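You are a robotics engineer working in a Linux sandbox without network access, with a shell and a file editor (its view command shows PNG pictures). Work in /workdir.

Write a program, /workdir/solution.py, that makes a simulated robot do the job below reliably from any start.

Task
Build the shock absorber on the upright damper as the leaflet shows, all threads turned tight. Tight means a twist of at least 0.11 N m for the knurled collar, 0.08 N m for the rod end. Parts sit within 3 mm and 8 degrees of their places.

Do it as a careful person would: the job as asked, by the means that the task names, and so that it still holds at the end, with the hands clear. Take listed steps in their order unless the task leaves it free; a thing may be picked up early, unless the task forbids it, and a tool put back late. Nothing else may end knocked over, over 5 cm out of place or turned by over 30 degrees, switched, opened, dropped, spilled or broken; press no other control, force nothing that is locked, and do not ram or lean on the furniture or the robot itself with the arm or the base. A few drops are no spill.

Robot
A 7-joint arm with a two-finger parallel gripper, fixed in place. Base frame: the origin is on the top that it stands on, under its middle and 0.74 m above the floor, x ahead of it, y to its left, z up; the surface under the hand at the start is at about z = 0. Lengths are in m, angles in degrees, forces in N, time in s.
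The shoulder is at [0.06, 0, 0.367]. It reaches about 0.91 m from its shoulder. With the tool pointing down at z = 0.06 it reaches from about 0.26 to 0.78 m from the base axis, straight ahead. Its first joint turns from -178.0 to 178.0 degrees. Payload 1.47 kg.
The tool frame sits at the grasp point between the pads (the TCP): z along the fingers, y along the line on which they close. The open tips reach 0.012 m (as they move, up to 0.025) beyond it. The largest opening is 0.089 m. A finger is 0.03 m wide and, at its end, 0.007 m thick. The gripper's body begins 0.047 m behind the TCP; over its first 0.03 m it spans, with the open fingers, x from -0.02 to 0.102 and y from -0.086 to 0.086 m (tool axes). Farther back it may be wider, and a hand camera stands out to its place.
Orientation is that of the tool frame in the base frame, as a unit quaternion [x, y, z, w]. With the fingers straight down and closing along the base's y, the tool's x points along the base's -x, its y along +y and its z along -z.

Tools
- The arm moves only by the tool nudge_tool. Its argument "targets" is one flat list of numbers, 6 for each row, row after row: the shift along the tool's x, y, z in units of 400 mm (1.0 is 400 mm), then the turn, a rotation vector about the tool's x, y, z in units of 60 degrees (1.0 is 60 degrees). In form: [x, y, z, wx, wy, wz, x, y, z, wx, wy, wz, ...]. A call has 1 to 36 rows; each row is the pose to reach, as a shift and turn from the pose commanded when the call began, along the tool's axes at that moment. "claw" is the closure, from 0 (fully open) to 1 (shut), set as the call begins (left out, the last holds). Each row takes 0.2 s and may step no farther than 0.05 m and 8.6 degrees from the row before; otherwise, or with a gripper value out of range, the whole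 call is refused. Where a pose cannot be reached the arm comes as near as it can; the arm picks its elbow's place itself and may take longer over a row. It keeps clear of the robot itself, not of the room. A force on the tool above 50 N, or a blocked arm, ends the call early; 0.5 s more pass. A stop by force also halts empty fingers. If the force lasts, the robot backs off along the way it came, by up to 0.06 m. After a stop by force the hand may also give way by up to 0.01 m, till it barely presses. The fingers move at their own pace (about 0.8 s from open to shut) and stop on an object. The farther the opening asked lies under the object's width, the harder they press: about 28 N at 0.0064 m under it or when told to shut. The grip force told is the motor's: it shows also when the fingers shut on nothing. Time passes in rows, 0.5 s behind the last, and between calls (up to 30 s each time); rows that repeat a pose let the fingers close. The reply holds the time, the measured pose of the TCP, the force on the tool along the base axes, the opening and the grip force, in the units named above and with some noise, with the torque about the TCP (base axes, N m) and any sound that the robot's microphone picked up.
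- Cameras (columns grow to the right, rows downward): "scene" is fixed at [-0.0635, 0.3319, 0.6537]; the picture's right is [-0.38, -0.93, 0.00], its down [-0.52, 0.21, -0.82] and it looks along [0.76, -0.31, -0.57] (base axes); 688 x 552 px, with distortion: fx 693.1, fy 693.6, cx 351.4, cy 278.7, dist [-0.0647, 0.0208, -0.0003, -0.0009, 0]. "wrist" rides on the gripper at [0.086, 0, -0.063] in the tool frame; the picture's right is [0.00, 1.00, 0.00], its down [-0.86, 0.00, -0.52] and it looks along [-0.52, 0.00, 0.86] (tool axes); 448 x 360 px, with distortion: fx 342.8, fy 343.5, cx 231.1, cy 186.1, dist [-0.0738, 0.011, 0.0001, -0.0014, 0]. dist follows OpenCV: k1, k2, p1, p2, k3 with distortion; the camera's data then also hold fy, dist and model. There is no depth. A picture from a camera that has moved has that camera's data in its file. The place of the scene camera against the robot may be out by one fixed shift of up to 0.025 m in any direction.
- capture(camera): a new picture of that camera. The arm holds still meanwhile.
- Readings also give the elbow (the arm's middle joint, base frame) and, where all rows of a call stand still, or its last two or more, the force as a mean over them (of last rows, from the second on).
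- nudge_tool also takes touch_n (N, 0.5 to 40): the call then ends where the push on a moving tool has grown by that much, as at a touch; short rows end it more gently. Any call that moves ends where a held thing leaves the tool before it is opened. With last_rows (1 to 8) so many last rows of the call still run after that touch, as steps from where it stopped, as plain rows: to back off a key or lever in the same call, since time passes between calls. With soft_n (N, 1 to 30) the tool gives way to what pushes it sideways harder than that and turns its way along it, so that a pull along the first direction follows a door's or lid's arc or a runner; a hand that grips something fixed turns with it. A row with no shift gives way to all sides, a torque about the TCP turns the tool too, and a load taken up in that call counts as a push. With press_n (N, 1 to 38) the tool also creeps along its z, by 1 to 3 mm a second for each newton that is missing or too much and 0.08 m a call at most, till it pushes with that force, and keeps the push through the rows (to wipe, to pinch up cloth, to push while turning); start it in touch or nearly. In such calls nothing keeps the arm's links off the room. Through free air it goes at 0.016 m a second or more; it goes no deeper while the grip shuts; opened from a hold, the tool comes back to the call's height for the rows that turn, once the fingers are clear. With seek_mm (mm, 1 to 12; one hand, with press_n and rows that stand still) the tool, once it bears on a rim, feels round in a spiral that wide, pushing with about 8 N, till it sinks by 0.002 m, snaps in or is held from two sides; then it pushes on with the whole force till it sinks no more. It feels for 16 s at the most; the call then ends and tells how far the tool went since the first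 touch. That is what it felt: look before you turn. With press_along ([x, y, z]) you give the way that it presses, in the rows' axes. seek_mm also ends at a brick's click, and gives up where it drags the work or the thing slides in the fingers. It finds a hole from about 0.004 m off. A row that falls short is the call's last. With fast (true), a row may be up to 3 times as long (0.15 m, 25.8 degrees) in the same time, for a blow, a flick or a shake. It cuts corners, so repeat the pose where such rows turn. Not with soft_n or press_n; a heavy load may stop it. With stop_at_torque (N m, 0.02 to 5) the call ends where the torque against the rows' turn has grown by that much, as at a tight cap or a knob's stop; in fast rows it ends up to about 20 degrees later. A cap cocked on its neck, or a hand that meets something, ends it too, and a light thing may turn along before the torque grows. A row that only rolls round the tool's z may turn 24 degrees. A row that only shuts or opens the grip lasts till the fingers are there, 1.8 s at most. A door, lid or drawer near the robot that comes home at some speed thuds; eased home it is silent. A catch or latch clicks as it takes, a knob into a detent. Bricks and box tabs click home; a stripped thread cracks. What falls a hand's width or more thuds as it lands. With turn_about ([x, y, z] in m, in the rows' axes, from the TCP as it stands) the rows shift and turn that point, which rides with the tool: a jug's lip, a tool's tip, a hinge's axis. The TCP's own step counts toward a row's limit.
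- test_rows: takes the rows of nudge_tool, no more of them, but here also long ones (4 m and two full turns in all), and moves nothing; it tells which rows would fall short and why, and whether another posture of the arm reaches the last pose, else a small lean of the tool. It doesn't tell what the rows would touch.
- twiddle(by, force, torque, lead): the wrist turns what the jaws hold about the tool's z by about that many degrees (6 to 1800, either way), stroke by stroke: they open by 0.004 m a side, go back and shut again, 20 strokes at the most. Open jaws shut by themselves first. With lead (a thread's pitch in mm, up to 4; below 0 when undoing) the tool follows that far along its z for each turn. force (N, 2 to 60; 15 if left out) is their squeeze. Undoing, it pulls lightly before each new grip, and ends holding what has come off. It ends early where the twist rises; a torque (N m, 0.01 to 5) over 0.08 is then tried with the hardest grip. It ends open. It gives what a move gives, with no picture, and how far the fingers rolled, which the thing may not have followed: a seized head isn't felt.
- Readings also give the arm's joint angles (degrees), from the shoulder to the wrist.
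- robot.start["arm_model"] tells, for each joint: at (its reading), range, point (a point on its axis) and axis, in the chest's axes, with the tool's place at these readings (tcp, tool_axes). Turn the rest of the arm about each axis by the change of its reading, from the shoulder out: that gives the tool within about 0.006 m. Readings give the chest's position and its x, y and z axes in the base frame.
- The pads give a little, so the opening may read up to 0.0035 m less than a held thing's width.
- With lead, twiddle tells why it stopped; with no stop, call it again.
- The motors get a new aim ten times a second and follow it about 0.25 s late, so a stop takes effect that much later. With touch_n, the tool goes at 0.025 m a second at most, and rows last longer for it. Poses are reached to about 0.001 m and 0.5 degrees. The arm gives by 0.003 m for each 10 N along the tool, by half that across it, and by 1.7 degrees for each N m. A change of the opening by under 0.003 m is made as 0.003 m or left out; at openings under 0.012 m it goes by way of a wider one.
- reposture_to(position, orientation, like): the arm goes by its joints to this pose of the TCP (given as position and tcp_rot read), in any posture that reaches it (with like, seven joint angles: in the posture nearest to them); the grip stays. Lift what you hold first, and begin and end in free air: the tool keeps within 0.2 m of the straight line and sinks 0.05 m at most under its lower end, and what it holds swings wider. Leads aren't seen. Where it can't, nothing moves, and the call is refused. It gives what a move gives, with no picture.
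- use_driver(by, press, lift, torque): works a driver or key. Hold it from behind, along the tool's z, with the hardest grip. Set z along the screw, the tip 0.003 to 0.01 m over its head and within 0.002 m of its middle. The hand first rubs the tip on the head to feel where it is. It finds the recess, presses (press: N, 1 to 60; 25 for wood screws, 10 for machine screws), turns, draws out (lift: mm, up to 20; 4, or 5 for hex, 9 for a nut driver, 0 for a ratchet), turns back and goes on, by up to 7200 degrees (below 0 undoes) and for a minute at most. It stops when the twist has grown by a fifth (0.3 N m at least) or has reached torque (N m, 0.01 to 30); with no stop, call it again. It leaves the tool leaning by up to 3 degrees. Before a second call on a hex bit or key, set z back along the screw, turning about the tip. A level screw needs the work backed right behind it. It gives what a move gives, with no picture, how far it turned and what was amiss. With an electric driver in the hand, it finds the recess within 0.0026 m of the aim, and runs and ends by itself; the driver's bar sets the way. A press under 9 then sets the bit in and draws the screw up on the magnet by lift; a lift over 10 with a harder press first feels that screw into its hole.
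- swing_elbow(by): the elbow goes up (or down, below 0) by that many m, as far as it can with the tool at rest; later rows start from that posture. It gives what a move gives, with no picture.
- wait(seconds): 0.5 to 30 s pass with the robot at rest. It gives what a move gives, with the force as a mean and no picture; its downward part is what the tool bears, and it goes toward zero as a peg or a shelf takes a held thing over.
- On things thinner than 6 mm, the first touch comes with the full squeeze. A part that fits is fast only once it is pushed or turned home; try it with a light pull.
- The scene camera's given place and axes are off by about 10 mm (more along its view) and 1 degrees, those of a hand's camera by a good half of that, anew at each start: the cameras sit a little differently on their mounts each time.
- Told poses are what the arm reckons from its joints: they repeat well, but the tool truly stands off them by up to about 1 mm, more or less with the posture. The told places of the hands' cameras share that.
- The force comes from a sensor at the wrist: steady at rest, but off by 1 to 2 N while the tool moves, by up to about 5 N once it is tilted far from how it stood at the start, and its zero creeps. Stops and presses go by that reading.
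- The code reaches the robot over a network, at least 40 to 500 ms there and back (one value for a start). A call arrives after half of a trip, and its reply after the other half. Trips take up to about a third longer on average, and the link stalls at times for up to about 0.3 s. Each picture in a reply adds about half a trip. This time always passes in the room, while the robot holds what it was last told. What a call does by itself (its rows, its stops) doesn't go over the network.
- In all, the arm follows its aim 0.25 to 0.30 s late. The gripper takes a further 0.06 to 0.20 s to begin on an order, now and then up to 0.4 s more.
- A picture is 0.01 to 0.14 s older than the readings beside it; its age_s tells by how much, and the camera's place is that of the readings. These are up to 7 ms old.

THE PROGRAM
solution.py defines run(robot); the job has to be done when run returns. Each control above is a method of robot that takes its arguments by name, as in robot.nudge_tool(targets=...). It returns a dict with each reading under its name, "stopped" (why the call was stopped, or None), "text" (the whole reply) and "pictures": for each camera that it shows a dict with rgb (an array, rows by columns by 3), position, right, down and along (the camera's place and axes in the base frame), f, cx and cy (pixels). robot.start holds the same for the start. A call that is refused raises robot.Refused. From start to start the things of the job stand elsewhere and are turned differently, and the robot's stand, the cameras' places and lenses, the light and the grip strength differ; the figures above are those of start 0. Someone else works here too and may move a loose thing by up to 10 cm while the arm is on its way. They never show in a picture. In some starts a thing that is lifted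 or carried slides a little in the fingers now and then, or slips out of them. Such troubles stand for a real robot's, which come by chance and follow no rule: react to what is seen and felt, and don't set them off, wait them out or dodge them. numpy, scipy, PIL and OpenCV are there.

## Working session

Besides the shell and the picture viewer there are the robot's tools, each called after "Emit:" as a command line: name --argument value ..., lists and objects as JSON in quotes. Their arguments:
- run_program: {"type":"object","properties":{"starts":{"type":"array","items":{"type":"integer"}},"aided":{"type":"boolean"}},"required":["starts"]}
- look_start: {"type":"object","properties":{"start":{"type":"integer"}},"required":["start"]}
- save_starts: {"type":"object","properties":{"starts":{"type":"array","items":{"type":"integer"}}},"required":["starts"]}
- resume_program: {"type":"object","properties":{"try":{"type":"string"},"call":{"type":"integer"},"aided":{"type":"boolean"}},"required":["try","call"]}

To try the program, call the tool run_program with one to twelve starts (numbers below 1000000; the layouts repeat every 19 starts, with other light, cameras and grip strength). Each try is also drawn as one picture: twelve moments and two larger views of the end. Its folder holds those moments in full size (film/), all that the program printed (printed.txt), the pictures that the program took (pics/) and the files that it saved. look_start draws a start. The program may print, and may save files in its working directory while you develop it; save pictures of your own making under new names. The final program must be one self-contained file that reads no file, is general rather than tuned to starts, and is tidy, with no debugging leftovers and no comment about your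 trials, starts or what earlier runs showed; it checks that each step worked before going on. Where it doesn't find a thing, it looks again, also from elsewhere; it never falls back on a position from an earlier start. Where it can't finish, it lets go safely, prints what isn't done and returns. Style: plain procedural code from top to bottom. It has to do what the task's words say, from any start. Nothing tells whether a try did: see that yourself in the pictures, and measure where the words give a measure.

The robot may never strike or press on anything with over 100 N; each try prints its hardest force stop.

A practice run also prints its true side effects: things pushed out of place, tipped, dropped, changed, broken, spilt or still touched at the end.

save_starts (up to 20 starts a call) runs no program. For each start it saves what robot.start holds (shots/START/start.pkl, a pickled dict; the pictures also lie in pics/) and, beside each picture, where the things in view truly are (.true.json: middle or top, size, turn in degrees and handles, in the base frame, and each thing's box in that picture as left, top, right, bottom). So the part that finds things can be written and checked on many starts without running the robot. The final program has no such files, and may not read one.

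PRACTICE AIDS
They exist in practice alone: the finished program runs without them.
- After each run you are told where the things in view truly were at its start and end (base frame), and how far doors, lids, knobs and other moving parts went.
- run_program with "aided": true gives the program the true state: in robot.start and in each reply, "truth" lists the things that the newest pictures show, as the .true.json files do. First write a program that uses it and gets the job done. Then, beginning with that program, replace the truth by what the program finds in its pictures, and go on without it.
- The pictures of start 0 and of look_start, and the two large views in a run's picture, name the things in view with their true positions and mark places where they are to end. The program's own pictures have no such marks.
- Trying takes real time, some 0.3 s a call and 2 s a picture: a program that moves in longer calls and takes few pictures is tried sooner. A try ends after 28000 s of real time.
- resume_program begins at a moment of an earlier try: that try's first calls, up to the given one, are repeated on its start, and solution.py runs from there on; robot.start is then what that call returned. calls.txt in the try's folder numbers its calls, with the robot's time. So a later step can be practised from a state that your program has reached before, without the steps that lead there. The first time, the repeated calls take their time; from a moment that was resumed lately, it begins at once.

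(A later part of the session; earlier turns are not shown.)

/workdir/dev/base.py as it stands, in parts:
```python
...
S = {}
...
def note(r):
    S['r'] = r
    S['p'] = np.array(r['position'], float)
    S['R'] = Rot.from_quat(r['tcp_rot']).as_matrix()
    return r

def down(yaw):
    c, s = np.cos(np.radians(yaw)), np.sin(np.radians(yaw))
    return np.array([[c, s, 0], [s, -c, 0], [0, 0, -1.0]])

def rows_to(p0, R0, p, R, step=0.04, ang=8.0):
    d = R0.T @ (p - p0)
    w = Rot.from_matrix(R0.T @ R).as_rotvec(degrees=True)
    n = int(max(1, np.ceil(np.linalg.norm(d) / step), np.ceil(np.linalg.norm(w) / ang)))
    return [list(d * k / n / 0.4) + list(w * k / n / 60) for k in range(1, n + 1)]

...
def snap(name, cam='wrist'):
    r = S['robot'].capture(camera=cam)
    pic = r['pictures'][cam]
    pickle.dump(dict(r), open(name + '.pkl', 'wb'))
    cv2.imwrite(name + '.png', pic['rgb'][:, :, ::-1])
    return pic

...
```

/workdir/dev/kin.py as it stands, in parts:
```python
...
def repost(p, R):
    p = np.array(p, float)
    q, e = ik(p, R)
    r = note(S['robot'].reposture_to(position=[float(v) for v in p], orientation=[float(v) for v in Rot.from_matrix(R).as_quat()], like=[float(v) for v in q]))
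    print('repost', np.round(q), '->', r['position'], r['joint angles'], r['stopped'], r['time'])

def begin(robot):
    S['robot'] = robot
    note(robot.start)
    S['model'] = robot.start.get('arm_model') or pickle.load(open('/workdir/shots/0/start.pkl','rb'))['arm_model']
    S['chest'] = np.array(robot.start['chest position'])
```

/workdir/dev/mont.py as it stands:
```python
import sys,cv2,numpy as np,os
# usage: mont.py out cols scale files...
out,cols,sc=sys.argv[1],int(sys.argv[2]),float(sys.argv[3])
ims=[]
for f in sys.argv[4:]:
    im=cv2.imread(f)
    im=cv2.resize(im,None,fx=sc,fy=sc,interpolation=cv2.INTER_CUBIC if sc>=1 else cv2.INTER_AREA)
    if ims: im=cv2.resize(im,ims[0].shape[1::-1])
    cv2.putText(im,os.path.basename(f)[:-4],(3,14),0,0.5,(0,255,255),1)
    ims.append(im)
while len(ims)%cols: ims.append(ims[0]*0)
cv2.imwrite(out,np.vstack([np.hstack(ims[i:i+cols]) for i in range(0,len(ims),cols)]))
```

Emit:
run_program --starts '[0]' --aided true

```text
start 0: the program ran to its end; ended at 26 s after 23 calls; force stops 0; side effects: none; picture: runs/005_start0/film.png
truly, at the start (base frame, m): short spring middle [0.599, -0.086, 0.011], turned 87.0 degrees; spring divider middle [0.512, 0.079, 0.005], turned -142.0 degrees; bump stop middle [0.387, 0.057, 0.007], turned 68.0 degrees; long spring middle [0.672, 0.147, 0.024], turned 160.0 degrees; spring cup middle [0.676, 0.072, 0.006], turned 105.0 degrees; knurled collar middle [0.582, 0.12, 0.005], turned -11.0 degrees; rod end middle [0.456, 0.036, 0.006], turned -103.0 degrees; leaflet middle [0.531, -0.219, 0.133], turned -180.0 degrees
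truly, at the end (base frame, m): short spring middle [0.599, -0.086, 0.011], turned 87.0 degrees; spring divider middle [0.512, 0.079, 0.005], turned -142.0 degrees; bump stop middle [0.387, 0.057, 0.007], turned 68.0 degrees; long spring middle [0.672, 0.147, 0.024], turned 160.0 degrees; spring cup middle [0.676, 0.072, 0.006], turned 105.0 degrees; knurled collar middle [0.582, 0.12, 0.005], turned -11.0 degrees; rod end middle [0.456, 0.036, 0.006], turned -103.0 degrees; leaflet middle [0.531, -0.219, 0.133], turned -180.0 degrees
repost [  0.  -7.   0. 119.  -0.  68. -90.] -> [0.5003, -0.0001, 0.3597] [-2.4, -6.6, 2.4, 118.8, 0.1, 68.0, -90.1] None 5.2
go [0.56 0.03 0.25] -> [0.5602, 0.0311, 0.251] F [0.1, 0.1, 0.5] T [0.0, 0.0, 0.0] w 0.0888 0.0 j [-0.4, 10.7, 4.1, 117.0, -0.8, 52.2, -85.8] None t 6.5
go [ 0.56 -0.02  0.2 ] -> [0.5595, -0.0203, 0.1996] F [-0.3, 0.0, 0.1] T [0.0, -0.05, 0.0] w 0.0888 0.0 j [-4.3, 15.5, 2.0, 119.8, -0.4, 44.9, -92.2] None t 7.6
go [0.56 0.   0.2 ] -> [0.5601, -0.0005, 0.1994] F [0.2, -0.1, 0.1] T [0.01, 0.03, 0.01] w 0.0888 0.0 j [10.7, 15.7, -11.3, 119.8, 4.7, 44.9, -3.4] None t 10.8
go [ 0.56 -0.    0.25] -> [0.5599, 0.0007, 0.2502] F [0.0, -0.2, 0.1] T [0.03, 0.0, -0.01] w 0.0888 0.1 j [1.4, 10.5, -1.3, 117.3, -0.1, 52.1, -89.9] None t 13.9
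go [0.56   0.0615 0.2567] -> [0.5603, 0.0609, 0.2574] F [0.1, -0.5, -0.1] T [0.07, 0.02, 0.0] w 0.0888 0.1 j [13.5, 14.0, 0.7, 111.7, -21.1, 60.7, -64.2] None t 15.3
go [0.56   0.0315 0.1767] -> [0.5603, 0.0318, 0.1759] F [-0.1, -0.6, 0.1] T [0.09, -0.01, 0.02] w 0.0888 0.0 j [11.5, 20.9, -1.2, 116.8, -24.7, 48.8, -62.2] None t 16.4
go [0.56   0.0614 0.1532] -> [0.5585, 0.0608, 0.1532] F [0.4, -0.9, -0.1] T [0.1, 0.04, -0.03] w 0.0888 0.1 j [24.4, 31.2, -3.9, 108.5, -38.8, 62.2, -43.7] None t 18.5
go [0.56   0.0335 0.151 ] -> [0.5608, 0.0339, 0.1511] F [0.3, -1.0, 0.2] T [0.12, 0.03, -0.02] w 0.0888 0.0 j [27.4, 35.5, -6.7, 106.0, -44.6, 68.1, -40.4] None t 19.6
go [0.56   0.0239 0.1295] -> [0.5599, 0.0242, 0.1298] F [0.2, -0.7, 0.0] T [0.09, 0.03, -0.02] w 0.0888 0.0 j [21.9, 32.7, -5.6, 111.0, -42.0, 57.3, -43.2] None t 20.8
go [0.5819 0.018  0.1295] -> [0.5817, 0.0174, 0.1293] F [0.2, -1.7, -0.1] T [0.17, 0.02, -0.09] w 0.0888 0.1 j [18.2, 46.1, -6.2, 86.3, -23.6, 77.1, -35.9] None t 22.3
go [0.5868 0.0264 0.151 ] -> [0.5863, 0.0269, 0.151] F [-0.2, -2.1, -0.1] T [0.19, 0.0, -0.09] w 0.0888 0.1 j [22.2, 53.2, -7.9, 73.7, -25.8, 91.2, -36.2] None t 23.3
go [ 0.6012 -0.005   0.1295] -> [0.602, -0.0053, 0.1295] F [0.0, -2.1, 0.1] T [0.25, 0.0, -0.18] w 0.0888 0.0 j [8.1, 64.9, -8.3, 50.9, -3.7, 101.9, -17.5] None t 26.0
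```

```bash
cd /workdir; R=runs/005_start0; python3 dev/mont.py w/a.png 3 1.4 $R/a[0-2].png $R/b[0-5].png
```

```text
(no output)
```

View /workdir/w/a.png

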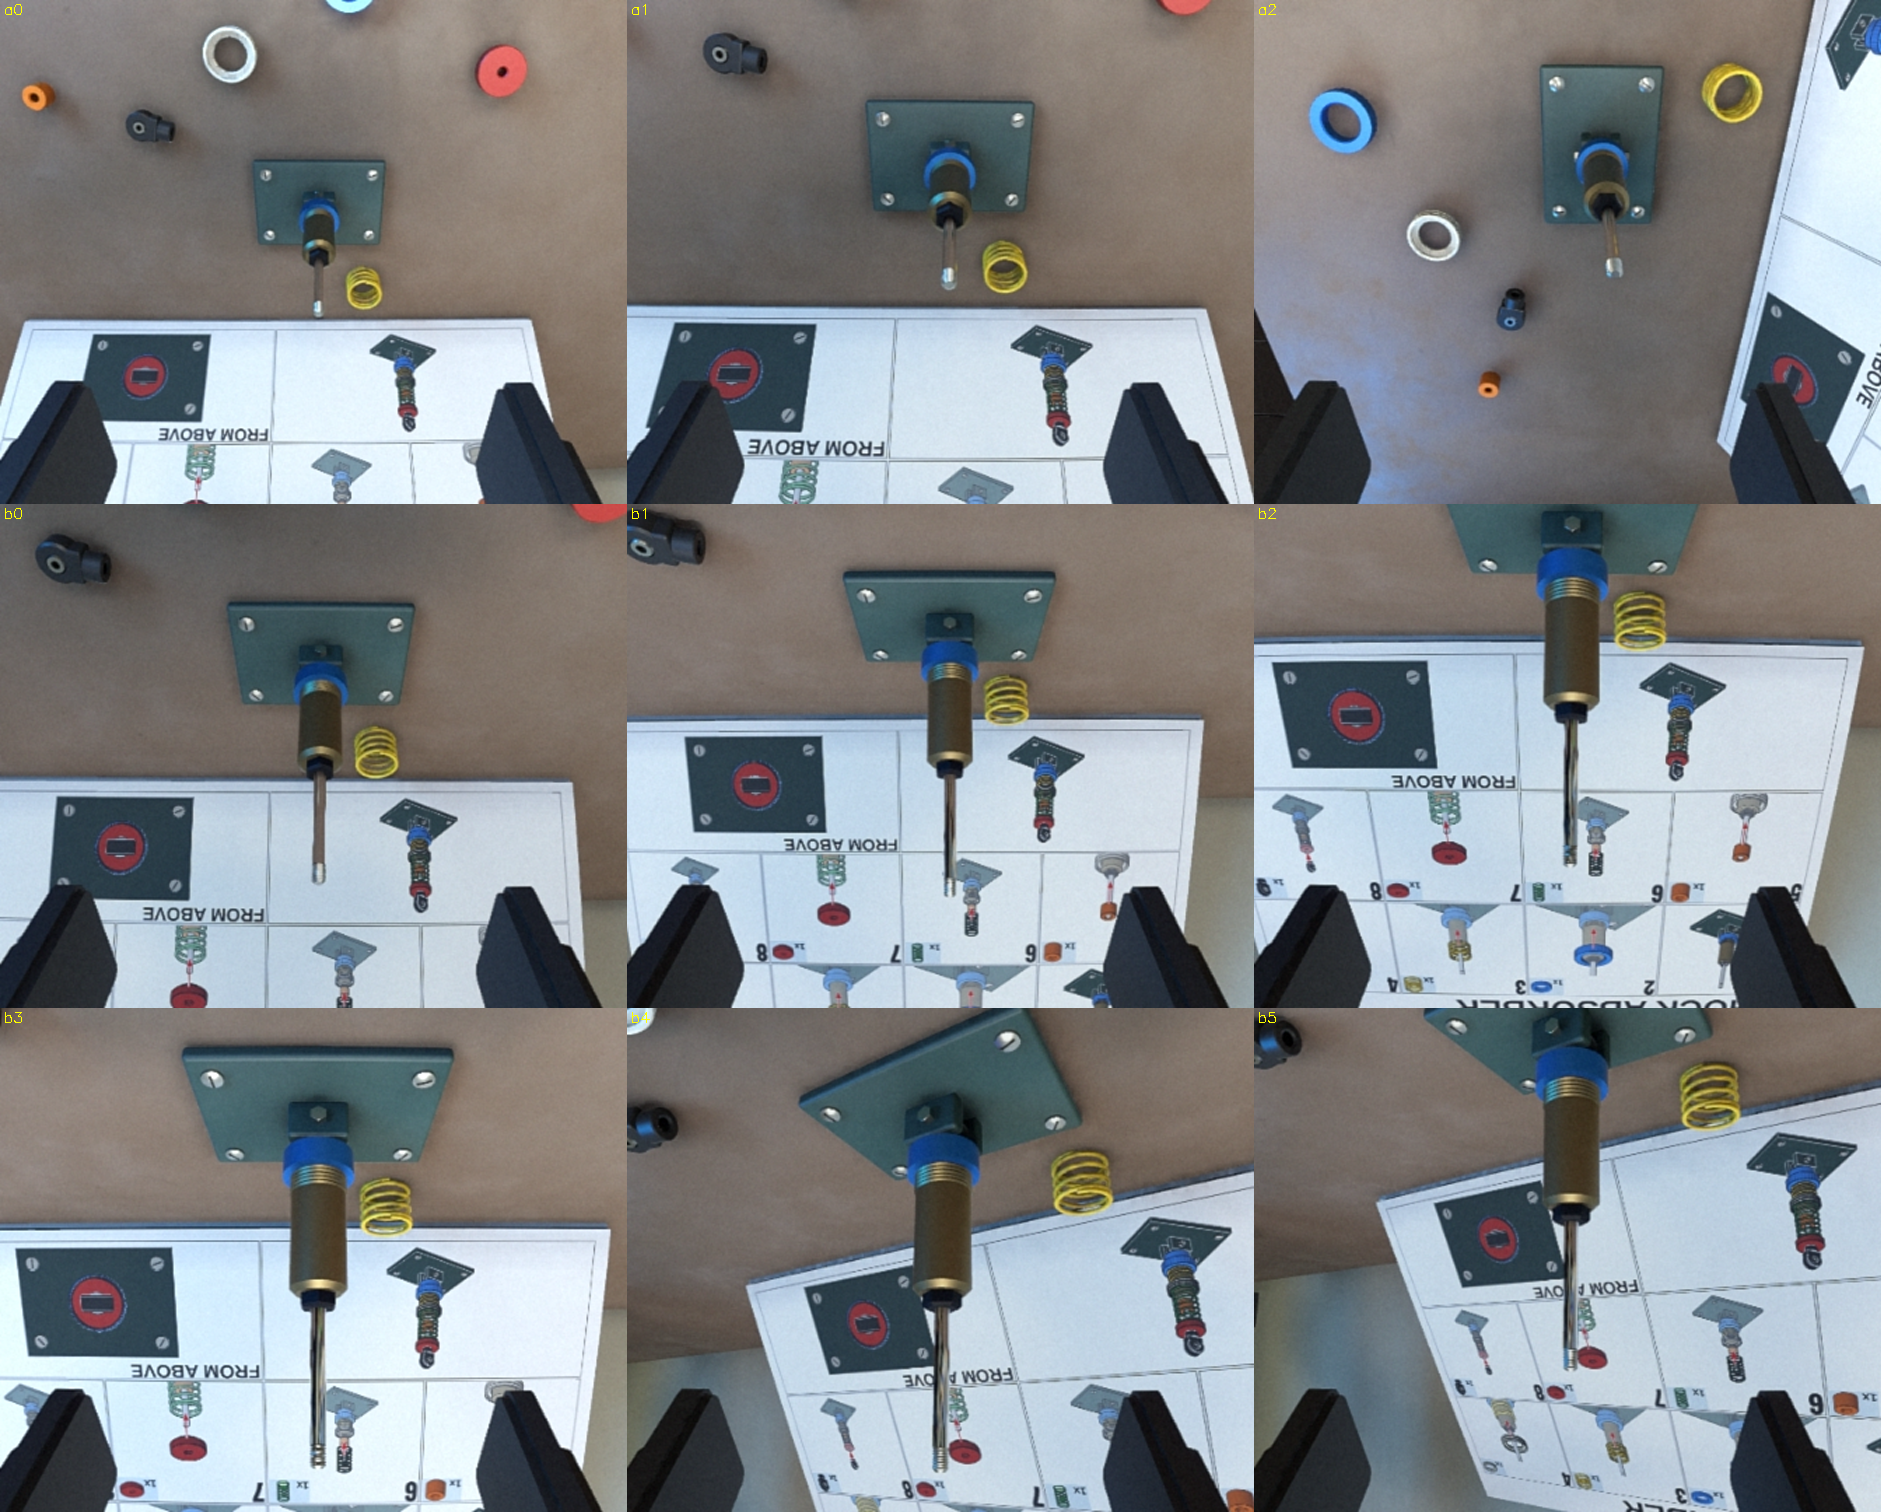

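```bash
cd /workdir; cat > dev/vis0.py <<'EOF'
exec(open('dev/base.py').read()); exec(open('dev/kin.py').read())
from scipy.optimize import least_squares
np.set_printoptions(precision=4,suppress=True,linewidth=150)
def load(f):
    r=pickle.load(open(f,'rb')); pic=dict(r['pictures']['wrist'])
    pic['tp']=np.array(r['position']); pic['tR']=Rot.from_quat(r['tcp_rot']).as_matrix()
    pic['Rc']=np.array([pic['right'],pic['down'],pic['along']]).T
    pic['K']=np.array([[pic['f'],0,pic['cx']],[0,pic['fy'],pic['cy']],[0,0,1]])
    return pic
def proj(pic,P,cal=np.zeros(6)):
    Rc=pic['Rc']@Rot.from_rotvec(cal[3:6]).as_matrix(); o=pic['position']+pic['Rc']@cal[:3]
    X=(np.atleast_2d(P)-o)@Rc
    return cv2.projectPoints(X,np.zeros(3),np.zeros(3),pic['K'],np.array(pic['dist'],float))[0][:,0]
def blob(im,u,v,r=8):
    g=im.astype(float)[:,:,0]
    for it in range(3):
        u0,v0=int(round(u)),int(round(v))
        p=g[v0-r:v0+r+1,u0-r:u0+r+1]
        bg=np.percentile(p,30); 
        m=(p>bg+0.3*(p.max()-bg)).astype(np.uint8)
        h=cv2.convexHull(cv2.findNonZero(m)); M=cv2.moments(h)
        u,v=u0-r+M['m10']/M['m00'],v0-r+M['m01']/M['m00']
    return u,v
EOF
cat > dev/t.py <<'EOF'
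exec(open('dev/vis0.py').read())
R='runs/005_start0/'
obs={'a0':[(266,175),(372,175),(269,235),(369,235)],'a1':[(883,119),(1018,119),(887,200),(1012,200)],'a2':[(1556,84),(1647,84),(1560,211),(1638,211)],
'b0':[(246,624),(396,624),(256,695),(386,695)],'b1':[(866,596),(1033,596),(880,655),(1018,655)],'b3':[(211,1080),(423,1080),(234,1154),(403,1154)],'b4':[(829,1114),(1008,1041),(1056,1123)]}
def scr(x): 
    c,s=np.cos(x[3]),np.sin(x[3])
    return np.array([[x[0]+c*a*x[4]-s*b*x[5],x[1]+s*a*x[4]+c*b*x[5],x[2]] for a in(-1,1) for b in (-1,1)])
x0=np.array([.56,-.02,.006,0,.038,.025])
data=[]
for n,l in obs.items():
    pic=load(R+n+'.pkl')
    print(n, pic['tR'].T@(pic['position']-pic['tp']), (pic['tR'].T@pic['Rc']).ravel())
    pr=proj(pic,scr(x0))
    for u,v in l:
        u,v=blob(pic['rgb'],(u%627)/1.4,(v%504)/1.4)
        k=np.argmin(np.linalg.norm(pr-[u,v],axis=1))
        data.append((pic,k,np.array([u,v])))
def res(x):
    return np.concatenate([proj(p,scr(x)[k],x[6:])[0]-uv for p,k,uv in data])
o=least_squares(res,np.r_[x0,np.zeros(6)],x_scale=0.01)
print(o.x[:6],o.x[6:9]*1000,np.degrees(o.x[9:])); print(o.fun.reshape(-1,2).T.round(1))
print(np.sqrt(np.diag(np.linalg.inv(o.jac.T@o.jac)))*0.4*1000)
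pickle.dump(o.x,open('w/cal0.pkl','wb'))
x=o.x
ims=[]
for n in ['b2','b3']:
    pic=load(R+n+'.pkl'); sc=4
    im=cv2.resize(pic['rgb'][:,:,::-1],None,fx=sc,fy=sc,interpolation=cv2.INTER_CUBIC)
    for z in range(0,135,5):
        for dx,dy in [(0,0),(0.01,0),(-0.01,0)]:
            u,v=(proj(pic,[x[0]+dx,x[1]+dy,z/1000],x[6:])[0]+.5)*sc-.5
            cv2.circle(im,(int(u),int(v)),2,(0,0,255),-1)
        cv2.putText(im,str(z),(int(u)-60,int(v)+5),0,.5,(0,0,255),1)
    ims.append(im[:,600:1250])
cv2.imwrite('w/a.png',np.hstack(ims))
EOF
python3 dev/t.py
```

```text
Traceback (most recent call last):
  File "/workdir/dev/t.py", line 11, in <module>
    pic=load(R+n+'.pkl')
  File "<string>", line 6, in load
KeyError: 'position'
```

View /workdir/w/a.png

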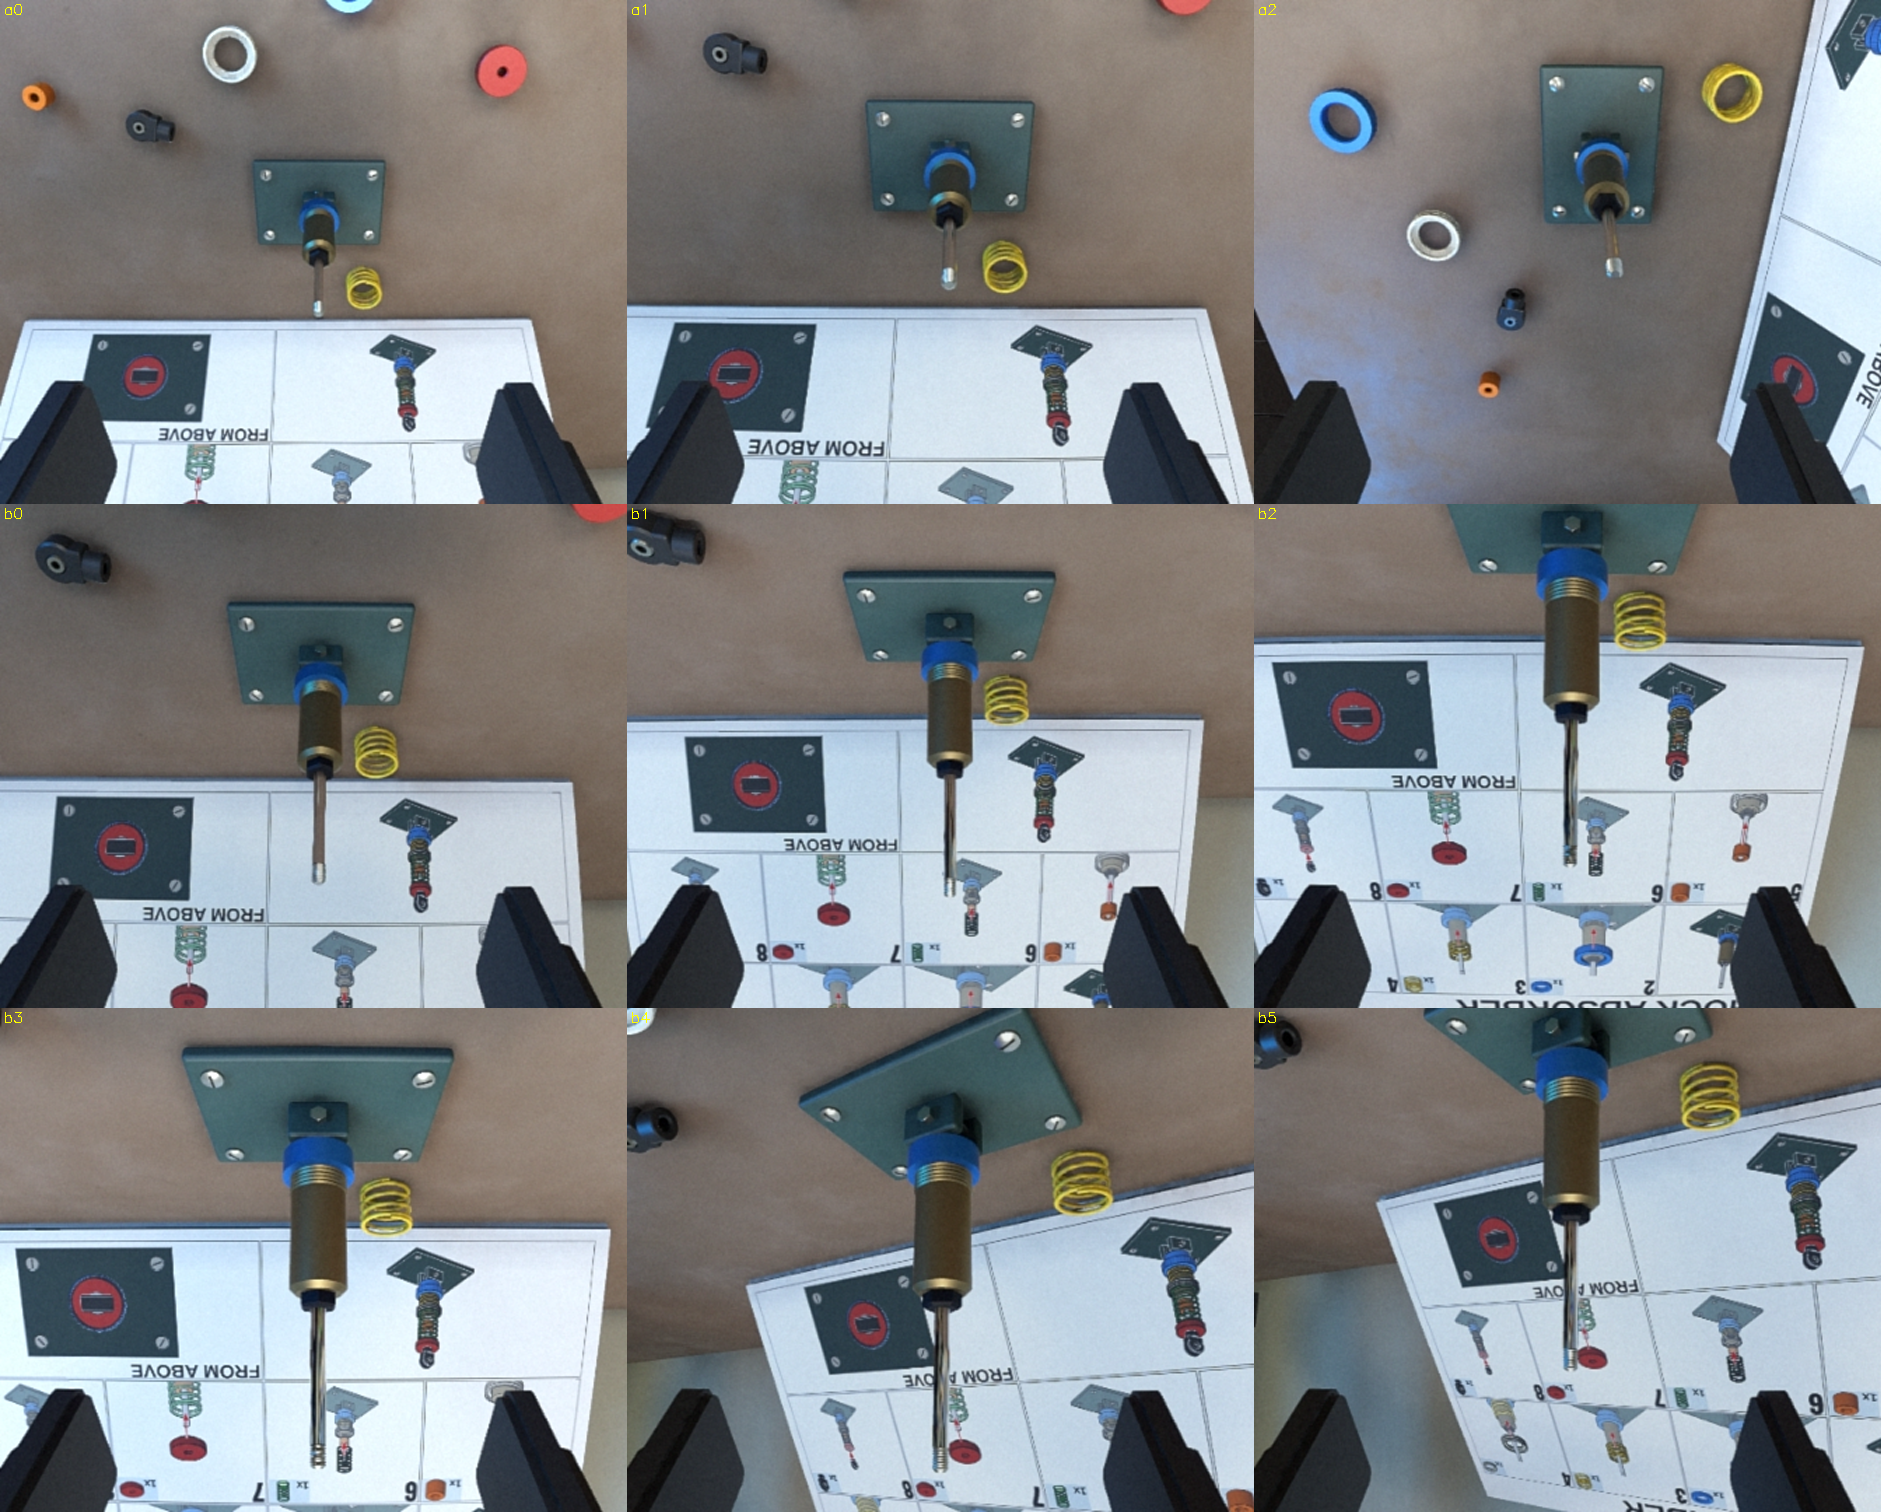

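```bash
cd /workdir; python3 -c "
import pickle
r=pickle.load(open('runs/005_start0/a0.pkl','rb')); print({k:v for k,v in r.items() if k not in('pictures','truth')})"
sed -i "s/    pic\['tp'\]=np.array(r\['position'\]); pic\['tR'\]=.*/    pic['r']=r/" dev/vis0.py; sed -i "/print(n, pic\['tR'\]/d" dev/t.py; python3 dev/t.py
```

```text
{'stopped': None, 'text': 'taken', 'taken': ''}
[ 0.5654 -0.0192  0.0076 -0.0077  0.0364  0.0235] [ 4.9424 -0.427  -5.1003] [0.3561 0.6106 0.4379]
[[-0.1  0.1 -0.1  0.3 -0.9 -0.3 -0.8 -0.4 -0.1 -0.5 -0.3  1.1 -0.3  0.4  2.3 -0.2  0.3  0.1 -0.2 -0.4  0.9  0.1 -0.2 -0.4 -0.6 -0.2  0.3]
 [ 0.1  0.1  0.7  0.8 -0.3 -0.3  0.  -0.2 -0.7  0.1  0.1  0.8  0.4  0.1 -1.6  0.5  0.6 -0.  -2.8  0.5  0.4 -0.3  0.8 -0.   0.4  0.1 -0.3]]
[0.134  0.1377 0.4634 3.3483 0.2437 0.1584 0.3818 0.9052 1.2733 2.2798 1.1262 3.1457]
```

View /workdir/w/a.png

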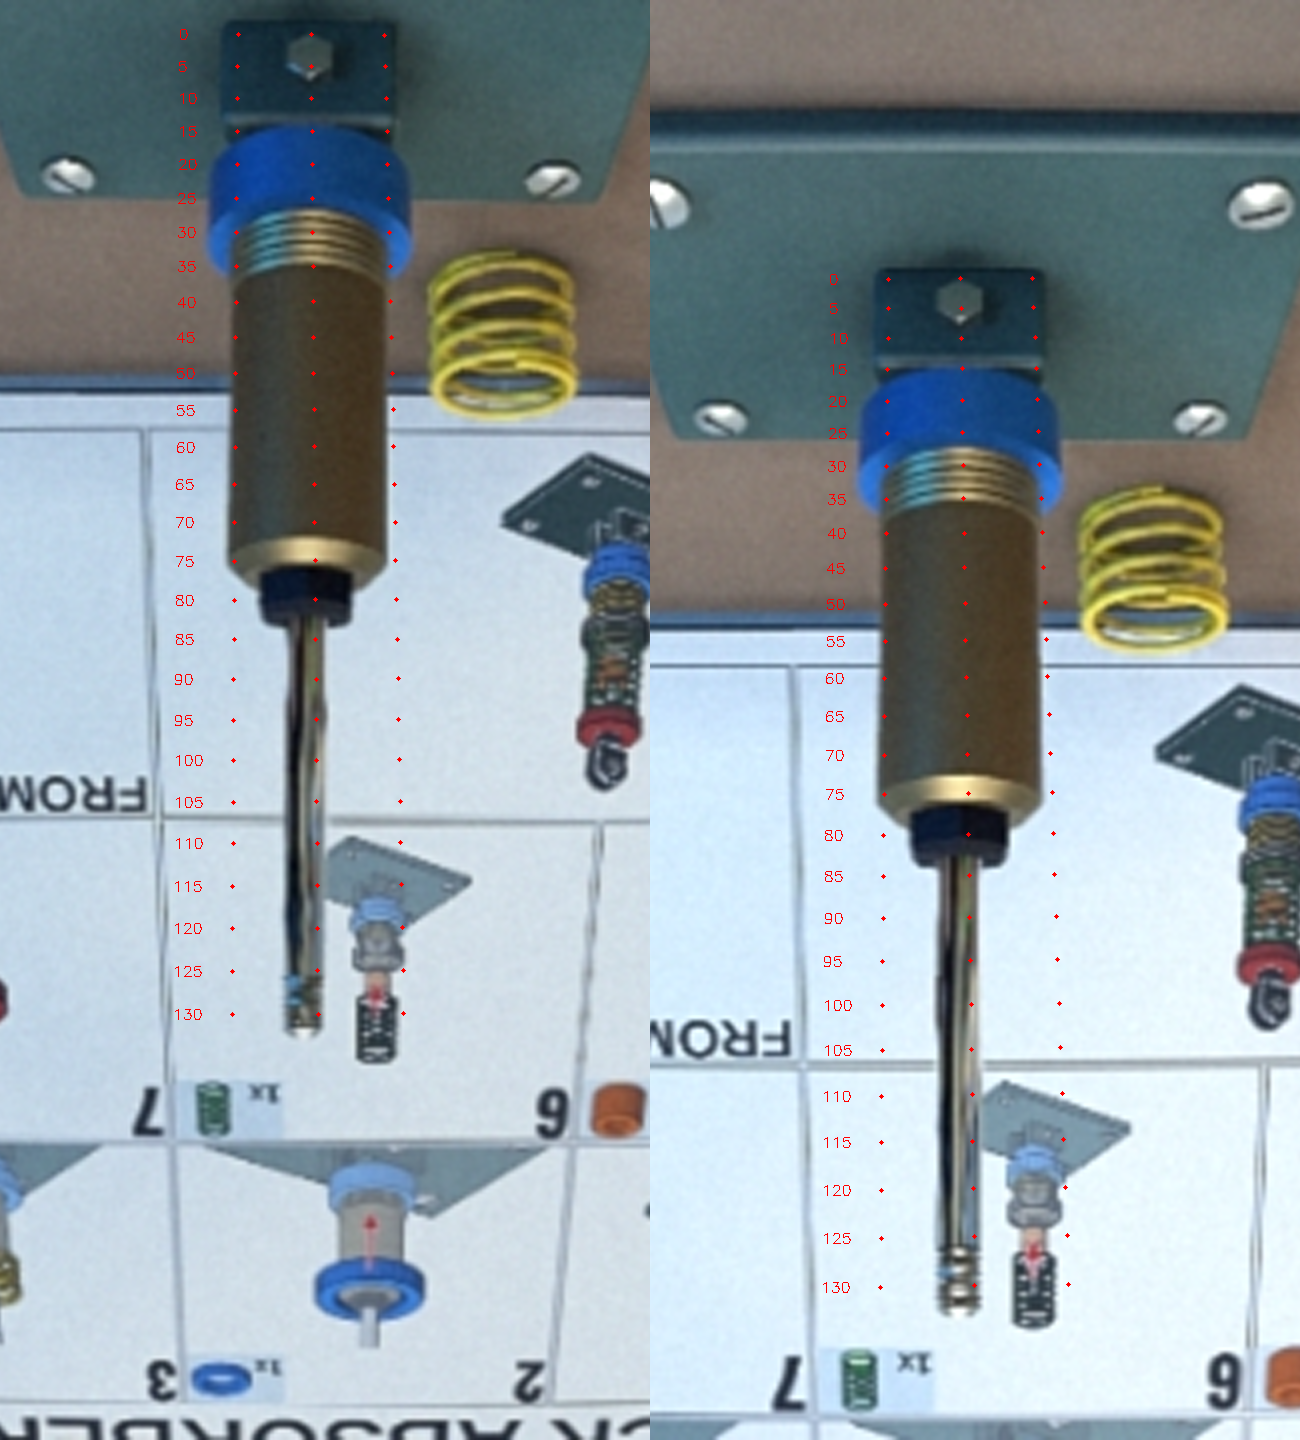

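```bash
cd /workdir; cat > dev/mov.py <<'EOF'

def cgo(p, R=None, step=0.04, ang=8.0, hold=0, quiet=False, **kw):
    """move with tracked command"""
    R = S['cR'] if R is None else R
    p = np.array(p, float)
    while True:
        rows = rows_to(S['cp'], S['cR'], p, R, step, ang)
        last = len(rows) + hold <= 36
        rows = (rows + [rows[-1]] * hold)[:36]
        r = note(S['robot'].nudge_tool(targets=[float(v) for row in rows for v in row], **kw))
        e = np.array(rows[-1])
        S['cp'] = S['cp'] + S['cR'] @ e[:3] * 0.4
        S['cR'] = S['cR'] @ Rot.from_rotvec(e[3:] * 60, degrees=True).as_matrix()
        if r['stopped']:
            S['cp'], S['cR'] = S['p'].copy(), S['R'].copy()
        if last or r['stopped']:
            break
    if not quiet:
        print('go', np.round(p, 4), 'err', np.round((S['p'] - p) * 1000, 1), np.round(Rot.from_matrix(S['R'] @ R.T).as_rotvec(degrees=True), 2), 'F', r['ft_force'], 'T', r['torque'], 'w', r['grip_width'], r['grasp_force'], r['stopped'], 't', r['time'])
    return r

def crep(p, R):
    repost(p, R)
    S['cp'], S['cR'] = np.array(p, float), R

def claw(w):
    return float(np.clip(1 - w / 0.089, 0, 1))

def truth(name):
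    r = S['robot'].capture(camera='scene')
    t = r['truth']
    t = t['things'] if isinstance(t, dict) else t
    for x in t:
        if x['name'] == name:
            print('   truth', name, x['centre'], x['yaw'], x['tilt'], x['foot_top_z'])
            return x
EOF
cat > dev/e3.py <<'EOF'
def run(robot):
    begin(robot)
    crep([0.50, 0.1, 0.30], down(90))
    cgo([0.47, 0.15, 0.10])
    cgo([0.47, 0.15, 0.10], hold=2)
    for d in [(1, 0, 0), (1, 0, 0), (-1, 0, 0), (-.3, 0, 0), (-.3, 0, 0), (0, .3, 0), (0, .3, 0), (0, -.3, 0), (0, -1, 0), (0, 0, -5), (0, 0, -5), (0, 0, 5), (0, 0, -30)]:
        cgo(S['cp'] + np.array(d) / 1000)
    for w in [0.089, 0.06, 0.045, 0.034, 0.026, 0.015, 0.0]:
        cgo([0.47, 0.15, 0.034], claw=claw(w), hold=2)
        snap('f%02d' % round(w * 1000))
        r = cgo([0.47, 0.15, 0.0], step=0.002, touch_n=3)
        print(r['position'])
    print(r['text'])
    cgo([0.47, 0.15, 0.08], claw=0.3)
    for n, p in [('div', [0.512, 0.079]), ('col', [0.582, 0.12]), ('lsp', [0.672, 0.147]), ('cup', [0.676, 0.072])]:
        cgo(p + [0.09])
        if n != 'lsp':
            cgo(p + [0.05])
        snap(n)
        cgo(p + [0.09])
    cgo([0.6, 0.13, 0.09])
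    for n, p in [('rod', [0.456, 0.036]), ('bump', [0.387, 0.057])]:
        cgo([p[0], 0.13, 0.09])
        cgo(p + [0.05])
        snap(n)
        cgo(p + [0.09])
EOF
cat dev/base.py dev/kin.py dev/mov.py dev/e3.py > solution.py
```

```text
(no output)
```

Emit:
run_program --starts '[0]' --aided true

```text
start 0: the program ran to its end; ended at 65 s after 62 calls; force stops 0; side effects: none; picture: runs/006_start0/film.png
truly, at the start (base frame, m): short spring middle [0.599, -0.086, 0.011], turned 87.0 degrees; spring divider middle [0.512, 0.079, 0.005], turned -142.0 degrees; bump stop middle [0.387, 0.057, 0.007], turned 68.0 degrees; long spring middle [0.672, 0.147, 0.024], turned 160.0 degrees; spring cup middle [0.676, 0.072, 0.006], turned 105.0 degrees; knurled collar middle [0.582, 0.12, 0.005], turned -11.0 degrees; rod end middle [0.456, 0.036, 0.006], turned -103.0 degrees; leaflet middle [0.531, -0.219, 0.133], turned -180.0 degrees
truly, at the end (base frame, m): spring divider middle [0.512, 0.079, 0.005], turned -142.0 degrees; bump stop middle [0.387, 0.057, 0.007], turned 68.0 degrees; long spring middle [0.672, 0.147, 0.024], turned 160.0 degrees; spring cup middle [0.676, 0.072, 0.006], turned 105.0 degrees; knurled collar middle [0.582, 0.12, 0.005], turned -11.0 degrees; rod end middle [0.456, 0.036, 0.006], turned -103.0 degrees; leaflet middle [0.531, -0.219, 0.133], turned -180.0 degrees
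pose now lies on the row's line, as far along as the tool got
go [0.47 0.15 0.08] err [ 0.3 -0.6 -0.4] [ 0.   -0.16 -0.08] F [0.2, 0.0, 0.3] T [0.0, 0.03, 0.0] w 0.0619 0.0 None t 43.5
go [0.512 0.079 0.09 ] err [-0.5 -0.4  0.2] [ 0.08 -0.08 -0.  ] F [-0.2, 0.2, 0.3] T [-0.01, -0.03, 0.0] w 0.0619 0.1 None t 44.7
go [0.512 0.079 0.05 ] err [ 0.4 -0.7  0.2] [ 0.   -0.16 -0.08] F [0.3, 0.2, 0.1] T [-0.03, 0.02, -0.01] w 0.0619 0.0 None t 45.5
go [0.512 0.079 0.09 ] err [-0.2 -0.6  0.2] [ 0.   -0.16 -0.  ] F [0.4, -0.2, 0.2] T [0.03, 0.06, 0.0] w 0.0619 0.0 None t 46.7
go [0.582 0.12  0.09 ] err [ 0.7 -0.3 -0.1] [ 0.   -0.16 -0.  ] F [0.1, -0.2, 0.0] T [0.02, 0.01, 0.0] w 0.0619 0.1 None t 47.9
go [0.582 0.12  0.05 ] err [-0.2 -0.7  0.1] [ 0.   -0.16 -0.08] F [0.2, -0.3, 0.0] T [0.05, 0.01, -0.01] w 0.0619 0.0 None t 48.9
go [0.582 0.12  0.09 ] err [-0.5 -0.3 -0.1] [ 0.08 -0.24 -0.08] F [0.0, -0.1, 0.0] T [0.02, 0.01, 0.0] w 0.0619 0.1 None t 49.9
go [0.672 0.147 0.09 ] err [ 0.7 -0.5  0.2] [ 0.    0.   -0.08] F [0.6, 0.0, 0.0] T [0.01, 0.08, 0.01] w 0.0619 0.0 None t 51.1
go [0.672 0.147 0.09 ] err [-0.2 -0.5  0.1] [ 0.   -0.16 -0.08] F [0.1, -0.1, 0.0] T [0.03, 0.01, 0.0] w 0.0619 0.0 None t 52.0
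go [0.676 0.072 0.09 ] err [ 0.4 -1.2  0.2] [ 0.08 -0.24 -0.08] F [0.0, -0.2, 0.1] T [0.02, -0.02, 0.0] w 0.0619 0.1 None t 53.1
go [0.676 0.072 0.05 ] err [ 1.  -1.2  1.2] [ 0.   -0.16 -0.08] F [0.3, -0.1, 0.1] T [0.02, 0.03, 0.0] w 0.0619 0.1 None t 54.7
go [0.676 0.072 0.09 ] err [ 0.  -0.4 -0.8] [ 0.   -0.16 -0.08] F [0.0, -0.1, -0.1] T [0.02, 0.0, 0.0] w 0.0619 0.0 None t 56.5
go [0.6  0.13 0.09] err [ 0.5 -1.4  0.1] [ 0.   -0.32 -0.08] F [-0.2, -0.5, -0.1] T [0.06, -0.03, -0.01] w 0.0619 0.0 None t 57.7
go [0.456 0.13  0.09 ] err [ 0.  -0.7 -0.1] [-0.08 -0.4  -0.  ] F [0.2, 0.0, 0.0] T [0.0, 0.03, 0.01] w 0.0619 0.0 None t 59.1
go [0.456 0.036 0.05 ] err [-0.2 -0.1 -0.9] [ 0.08 -0.08 -0.  ] F [0.3, -0.1, -0.1] T [0.01, 0.05, -0.01] w 0.0619 0.0 None t 60.3
go [0.456 0.036 0.09 ] err [-0.3  0.1 -0.4] [ 0.   -0.16 -0.08] F [0.0, 0.1, -0.1] T [-0.01, 0.01, 0.0] w 0.0619 0.0 None t 61.5
go [0.387 0.13  0.09 ] err [-0.1 -0.6 -0.1] [ 0.   -0.16 -0.08] F [0.6, -0.2, 0.0] T [0.03, 0.08, 0.0] w 0.0619 0.0 None t 62.8
go [0.387 0.057 0.05 ] err [ 0.1  0.  -0.6] [ 0.08 -0.08 -0.  ] F [0.0, 0.0, 0.2] T [-0.01, 0.0, 0.0] w 0.0619 0.1 None t 64.0
go [0.387 0.057 0.09 ] err [-0.3 -0.1 -0.3] [ 0.   -0.16 -0.  ] F [0.1, -0.1, 0.0] T [0.02, 0.01, 0.0] w 0.0619 0.0 None t 65.3
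```

```bash
cd /workdir; R=runs/006_start0; head -52 $R/printed.txt | cut -c1-260; python3 dev/mont.py w/a.png 4 1 $R/{div,col,lsp,cup,rod,bump,f34,f00}.png
```

```text
repost [ 13.  -2.   0. 124.  -0.  58. -77.] -> [0.5, 0.1, 0.3002] [1.4, -1.7, 11.4, 123.3, 0.3, 58.5, -77.6] None 4.9
go [0.47 0.15 0.1 ] err [0.3 0.4 0.6] [-0.08  0.24  0.  ] F [0.3, -0.2, 0.5] T [0.02, 0.03, -0.01] w 0.0888 0.0 None t 6.7
go [0.47 0.15 0.1 ] err [-0.4  0.4  0.2] [-0.08  0.24  0.16] F [-0.1, -0.1, 0.2] T [0.03, -0.02, 0.01] w 0.0888 0.0 None t 7.9
go [0.471 0.15  0.1  ] err [ 0.  -0.3  0.2] [-0.08  0.24  0.16] F [0.0, 0.0, -0.1] T [0.0, 0.0, 0.01] w 0.0888 0.0 None t 8.7
go [0.472 0.15  0.1  ] err [-0.3 -0.5  0.2] [-0.08  0.24  0.  ] F [0.0, 0.0, 0.0] T [0.01, 0.0, 0.0] w 0.0888 0.2 None t 9.4
go [0.471 0.15  0.1  ] err [-0.5 -0.1 -0.1] [-0.08  0.24  0.16] F [0.0, 0.0, 0.1] T [0.02, -0.01, 0.01] w 0.0888 0.0 None t 10.2
go [0.4707 0.15   0.1   ] err [-0.1 -0.1  0. ] [-0.08  0.24  0.16] F [0.0, 0.0, 0.1] T [0.01, -0.01, 0.0] w 0.0888 0.0 None t 11.0
go [0.4704 0.15   0.1   ] err [ 0.2 -0.2  0. ] [-0.08  0.24  0.16] F [0.0, -0.1, 0.1] T [0.02, 0.0, 0.01] w 0.0888 0.1 None t 11.8
go [0.4704 0.1503 0.1   ] err [ 0.2 -0.5  0. ] [-0.08  0.24  0.16] F [-0.1, -0.1, 0.0] T [0.03, -0.02, 0.0] w 0.0888 0.1 None t 12.6
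go [0.4704 0.1506 0.1   ] err [ 0.2 -0.8  0. ] [-0.08  0.24  0.16] F [0.0, -0.1, 0.0] T [0.03, -0.01, 0.01] w 0.0888 0.0 None t 13.4
go [0.4704 0.1503 0.1   ] err [ 0.2 -0.5  0. ] [-0.08  0.24  0.16] F [0.0, -0.2, 0.0] T [0.04, 0.0, 0.01] w 0.0888 0.0 None t 14.2
go [0.4704 0.1493 0.1   ] err [-0.2 -0.4  0. ] [-0.08  0.24  0.16] F [0.0, -0.1, -0.1] T [0.01, -0.01, 0.0] w 0.0888 0.1 None t 15.0
go [0.4704 0.1493 0.095 ] err [ 0.3 -0.2 -0.1] [-0.08  0.24  0.  ] F [0.0, -0.3, 0.0] T [0.06, 0.0, 0.0] w 0.0888 0.0 None t 15.7
go [0.4704 0.1493 0.09  ] err [ 0.5 -0.2  0.2] [-0.08  0.24  0.  ] F [0.0, 0.0, 0.2] T [0.01, 0.0, 0.0] w 0.0888 0.1 None t 16.5
go [0.4704 0.1493 0.095 ] err [ 0.2 -0.4  0.1] [-0.08  0.24  0.16] F [-0.2, -0.1, 0.1] T [0.02, -0.03, 0.0] w 0.0888 0.1 None t 17.3
go [0.4704 0.1493 0.065 ] err [ 0.3 -0.3  0.1] [-0.08  0.08  0.  ] F [-0.1, 0.2, 0.1] T [-0.03, -0.02, 0.01] w 0.0888 0.1 None t 18.1
go [0.47  0.15  0.034] err [-0.2  0.  -0.2] [0.   0.16 0.  ] F [-0.1, 0.0, 0.2] T [0.01, -0.01, 0.0] w 0.0888 0.1 None t 19.3
go [0.47 0.15 0.  ] err [ 0.6  0.1 12.5] [0. 0. 0.] F [-0.4, -0.4, 1.1] T [0.05, -0.04, -0.01] w 0.0888 0.0 stopped in row 13: the force on the tool changed by as much as was asked; the commanded pose now lies on the row's line, as far along as the tool got t 
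[0.4706, 0.1501, 0.0125]
go [0.47  0.15  0.034] err [-0.9 -0.3 -0.4] [0. 0. 0.] F [0.2, -0.1, 0.1] T [0.02, 0.03, 0.01] w 0.0599 0.0 None t 23.7
go [0.47 0.15 0.  ] err [-0.4 -0.2 21.2] [0. 0. 0.] F [-0.4, 0.0, 1.3] T [0.02, -0.01, 0.0] w 0.0599 0.1 stopped in row 9: the force on the tool changed by as much as was asked; the commanded pose now lies on the row's line, as far along as the tool got t 26.1
[0.4696, 0.1498, 0.0212]
go [0.47  0.15  0.034] err [-0.2  0.3  0.2] [0. 0. 0.] F [0.0, -0.3, 0.1] T [0.03, -0.01, 0.0] w 0.0448 0.0 None t 27.3
go [0.47 0.15 0.  ] err [ 0.3  0.6 23.7] [0. 0. 0.] F [0.0, -0.2, 0.9] T [0.05, 0.04, 0.01] w 0.0448 0.1 stopped in row 8: the force on the tool changed by as much as was asked; the commanded pose now lies on the row's line, as far along as the tool got t 29.5
[0.4703, 0.1506, 0.0237]
go [0.47  0.15  0.034] err [-0.8 -0.7 -0.8] [0. 0. 0.] F [0.2, -0.1, 0.2] T [0.02, 0.03, 0.0] w 0.0339 0.1 None t 30.7
go [0.47 0.15 0.  ] err [-0.4 -0.2 24.9] [0. 0. 0.] F [-0.1, -0.3, 1.0] T [0.03, 0.01, 0.0] w 0.0339 0.0 stopped in row 7: the force on the tool changed by as much as was asked; the commanded pose now lies on the row's line, as far along as the tool got t 32.8
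[0.4696, 0.1498, 0.0249]
go [0.47  0.15  0.034] err [ 0.  -0.2 -0.4] [0. 0. 0.] F [0.1, 0.0, 0.2] T [0.01, 0.02, 0.01] w 0.026 0.1 None t 34.0
go [0.47 0.15 0.  ] err [-0.3  0.1 25.1] [0. 0. 0.] F [0.0, -0.3, 0.8] T [0.05, -0.01, 0.01] w 0.026 0.0 stopped in row 7: the force on the tool changed by as much as was asked; the commanded pose now lies on the row's line, as far along as the tool got t 36.0
[0.4697, 0.1501, 0.0251]
go [0.47  0.15  0.034] err [ 0.3 -0.6 -0.2] [0. 0. 0.] F [0.2, -0.1, 0.3] T [0.02, 0.03, 0.0] w 0.0148 0.1 None t 37.1
go [0.47 0.15 0.  ] err [ 0.2 -0.3 25.3] [0. 0. 0.] F [0.0, -0.1, 0.2] T [0.02, 0.0, 0.01] w 0.0148 0.0 stopped in row 7: the force on the tool changed by as much as was asked; the commanded pose now lies on the row's line, as far along as the tool got t 39.1
[0.4702, 0.1497, 0.0253]
go [0.47  0.15  0.034] err [-0.2 -0.6  0.2] [0. 0. 0.] F [0.1, 0.0, 0.2] T [0.01, 0.01, -0.01] w 0.0 22.9 None t 40.3
go [0.47 0.15 0.  ] err [-0.2  0.3 24.5] [0.   0.   0.08] F [0.2, 0.0, 0.2] T [0.01, 0.01, 0.0] w 0.0 22.7 stopped in row 7: the force on the tool changed by as much as was asked; the commanded pose now lies on the row's line, as far along as the tool got t 42
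[0.4698, 0.1503, 0.0245]
time: 42.4
position: [0.4698, 0.1503, 0.0245]
tcp_rot: [0.707, 0.708, 0.0, 0.0]
ft_force: [0.2, 0.0, 0.2]
torque: [0.01, 0.01, 0.0]
grip_width: 0.0
grasp_force: 22.7
joint angles: [10.8, 33.2, 7.0, 132.9, -15.4, 14.6, -58.4]
elbow: [0.2589, 0.0451, 0.5839]
joints allow a turn about the tool's z of: [290.0, -150.0]
chest position: [-0.0, 0.0, 0.3669]
chest axes: [[1.0, 0.0, 0.0], [0.0, 1.0, 0.0], [0.0, 0.0, 1.0]]
stopped in row 7: the force on the tool changed by as much as was asked; the commanded pose now lies on the row's line, as far along as the tool got
go [0.47 0.15 0.08] err [ 0.3 -0.6 -0.4] [ 0.   -0.16 -0.08] F [0.2, 0.0, 0.3] T [0.0, 0.03, 0.0] w 0.0619 0.0 None t 43.5
go [0.512 0.079 0.09 ] err [-0.5 -0.4  0.2] [ 0.08 -0.08 -0.  ] F [-0.2, 0.2, 0.3] T [-0.01, -0.03, 0.0] w 0.0619 0.1 None t 44.7
```

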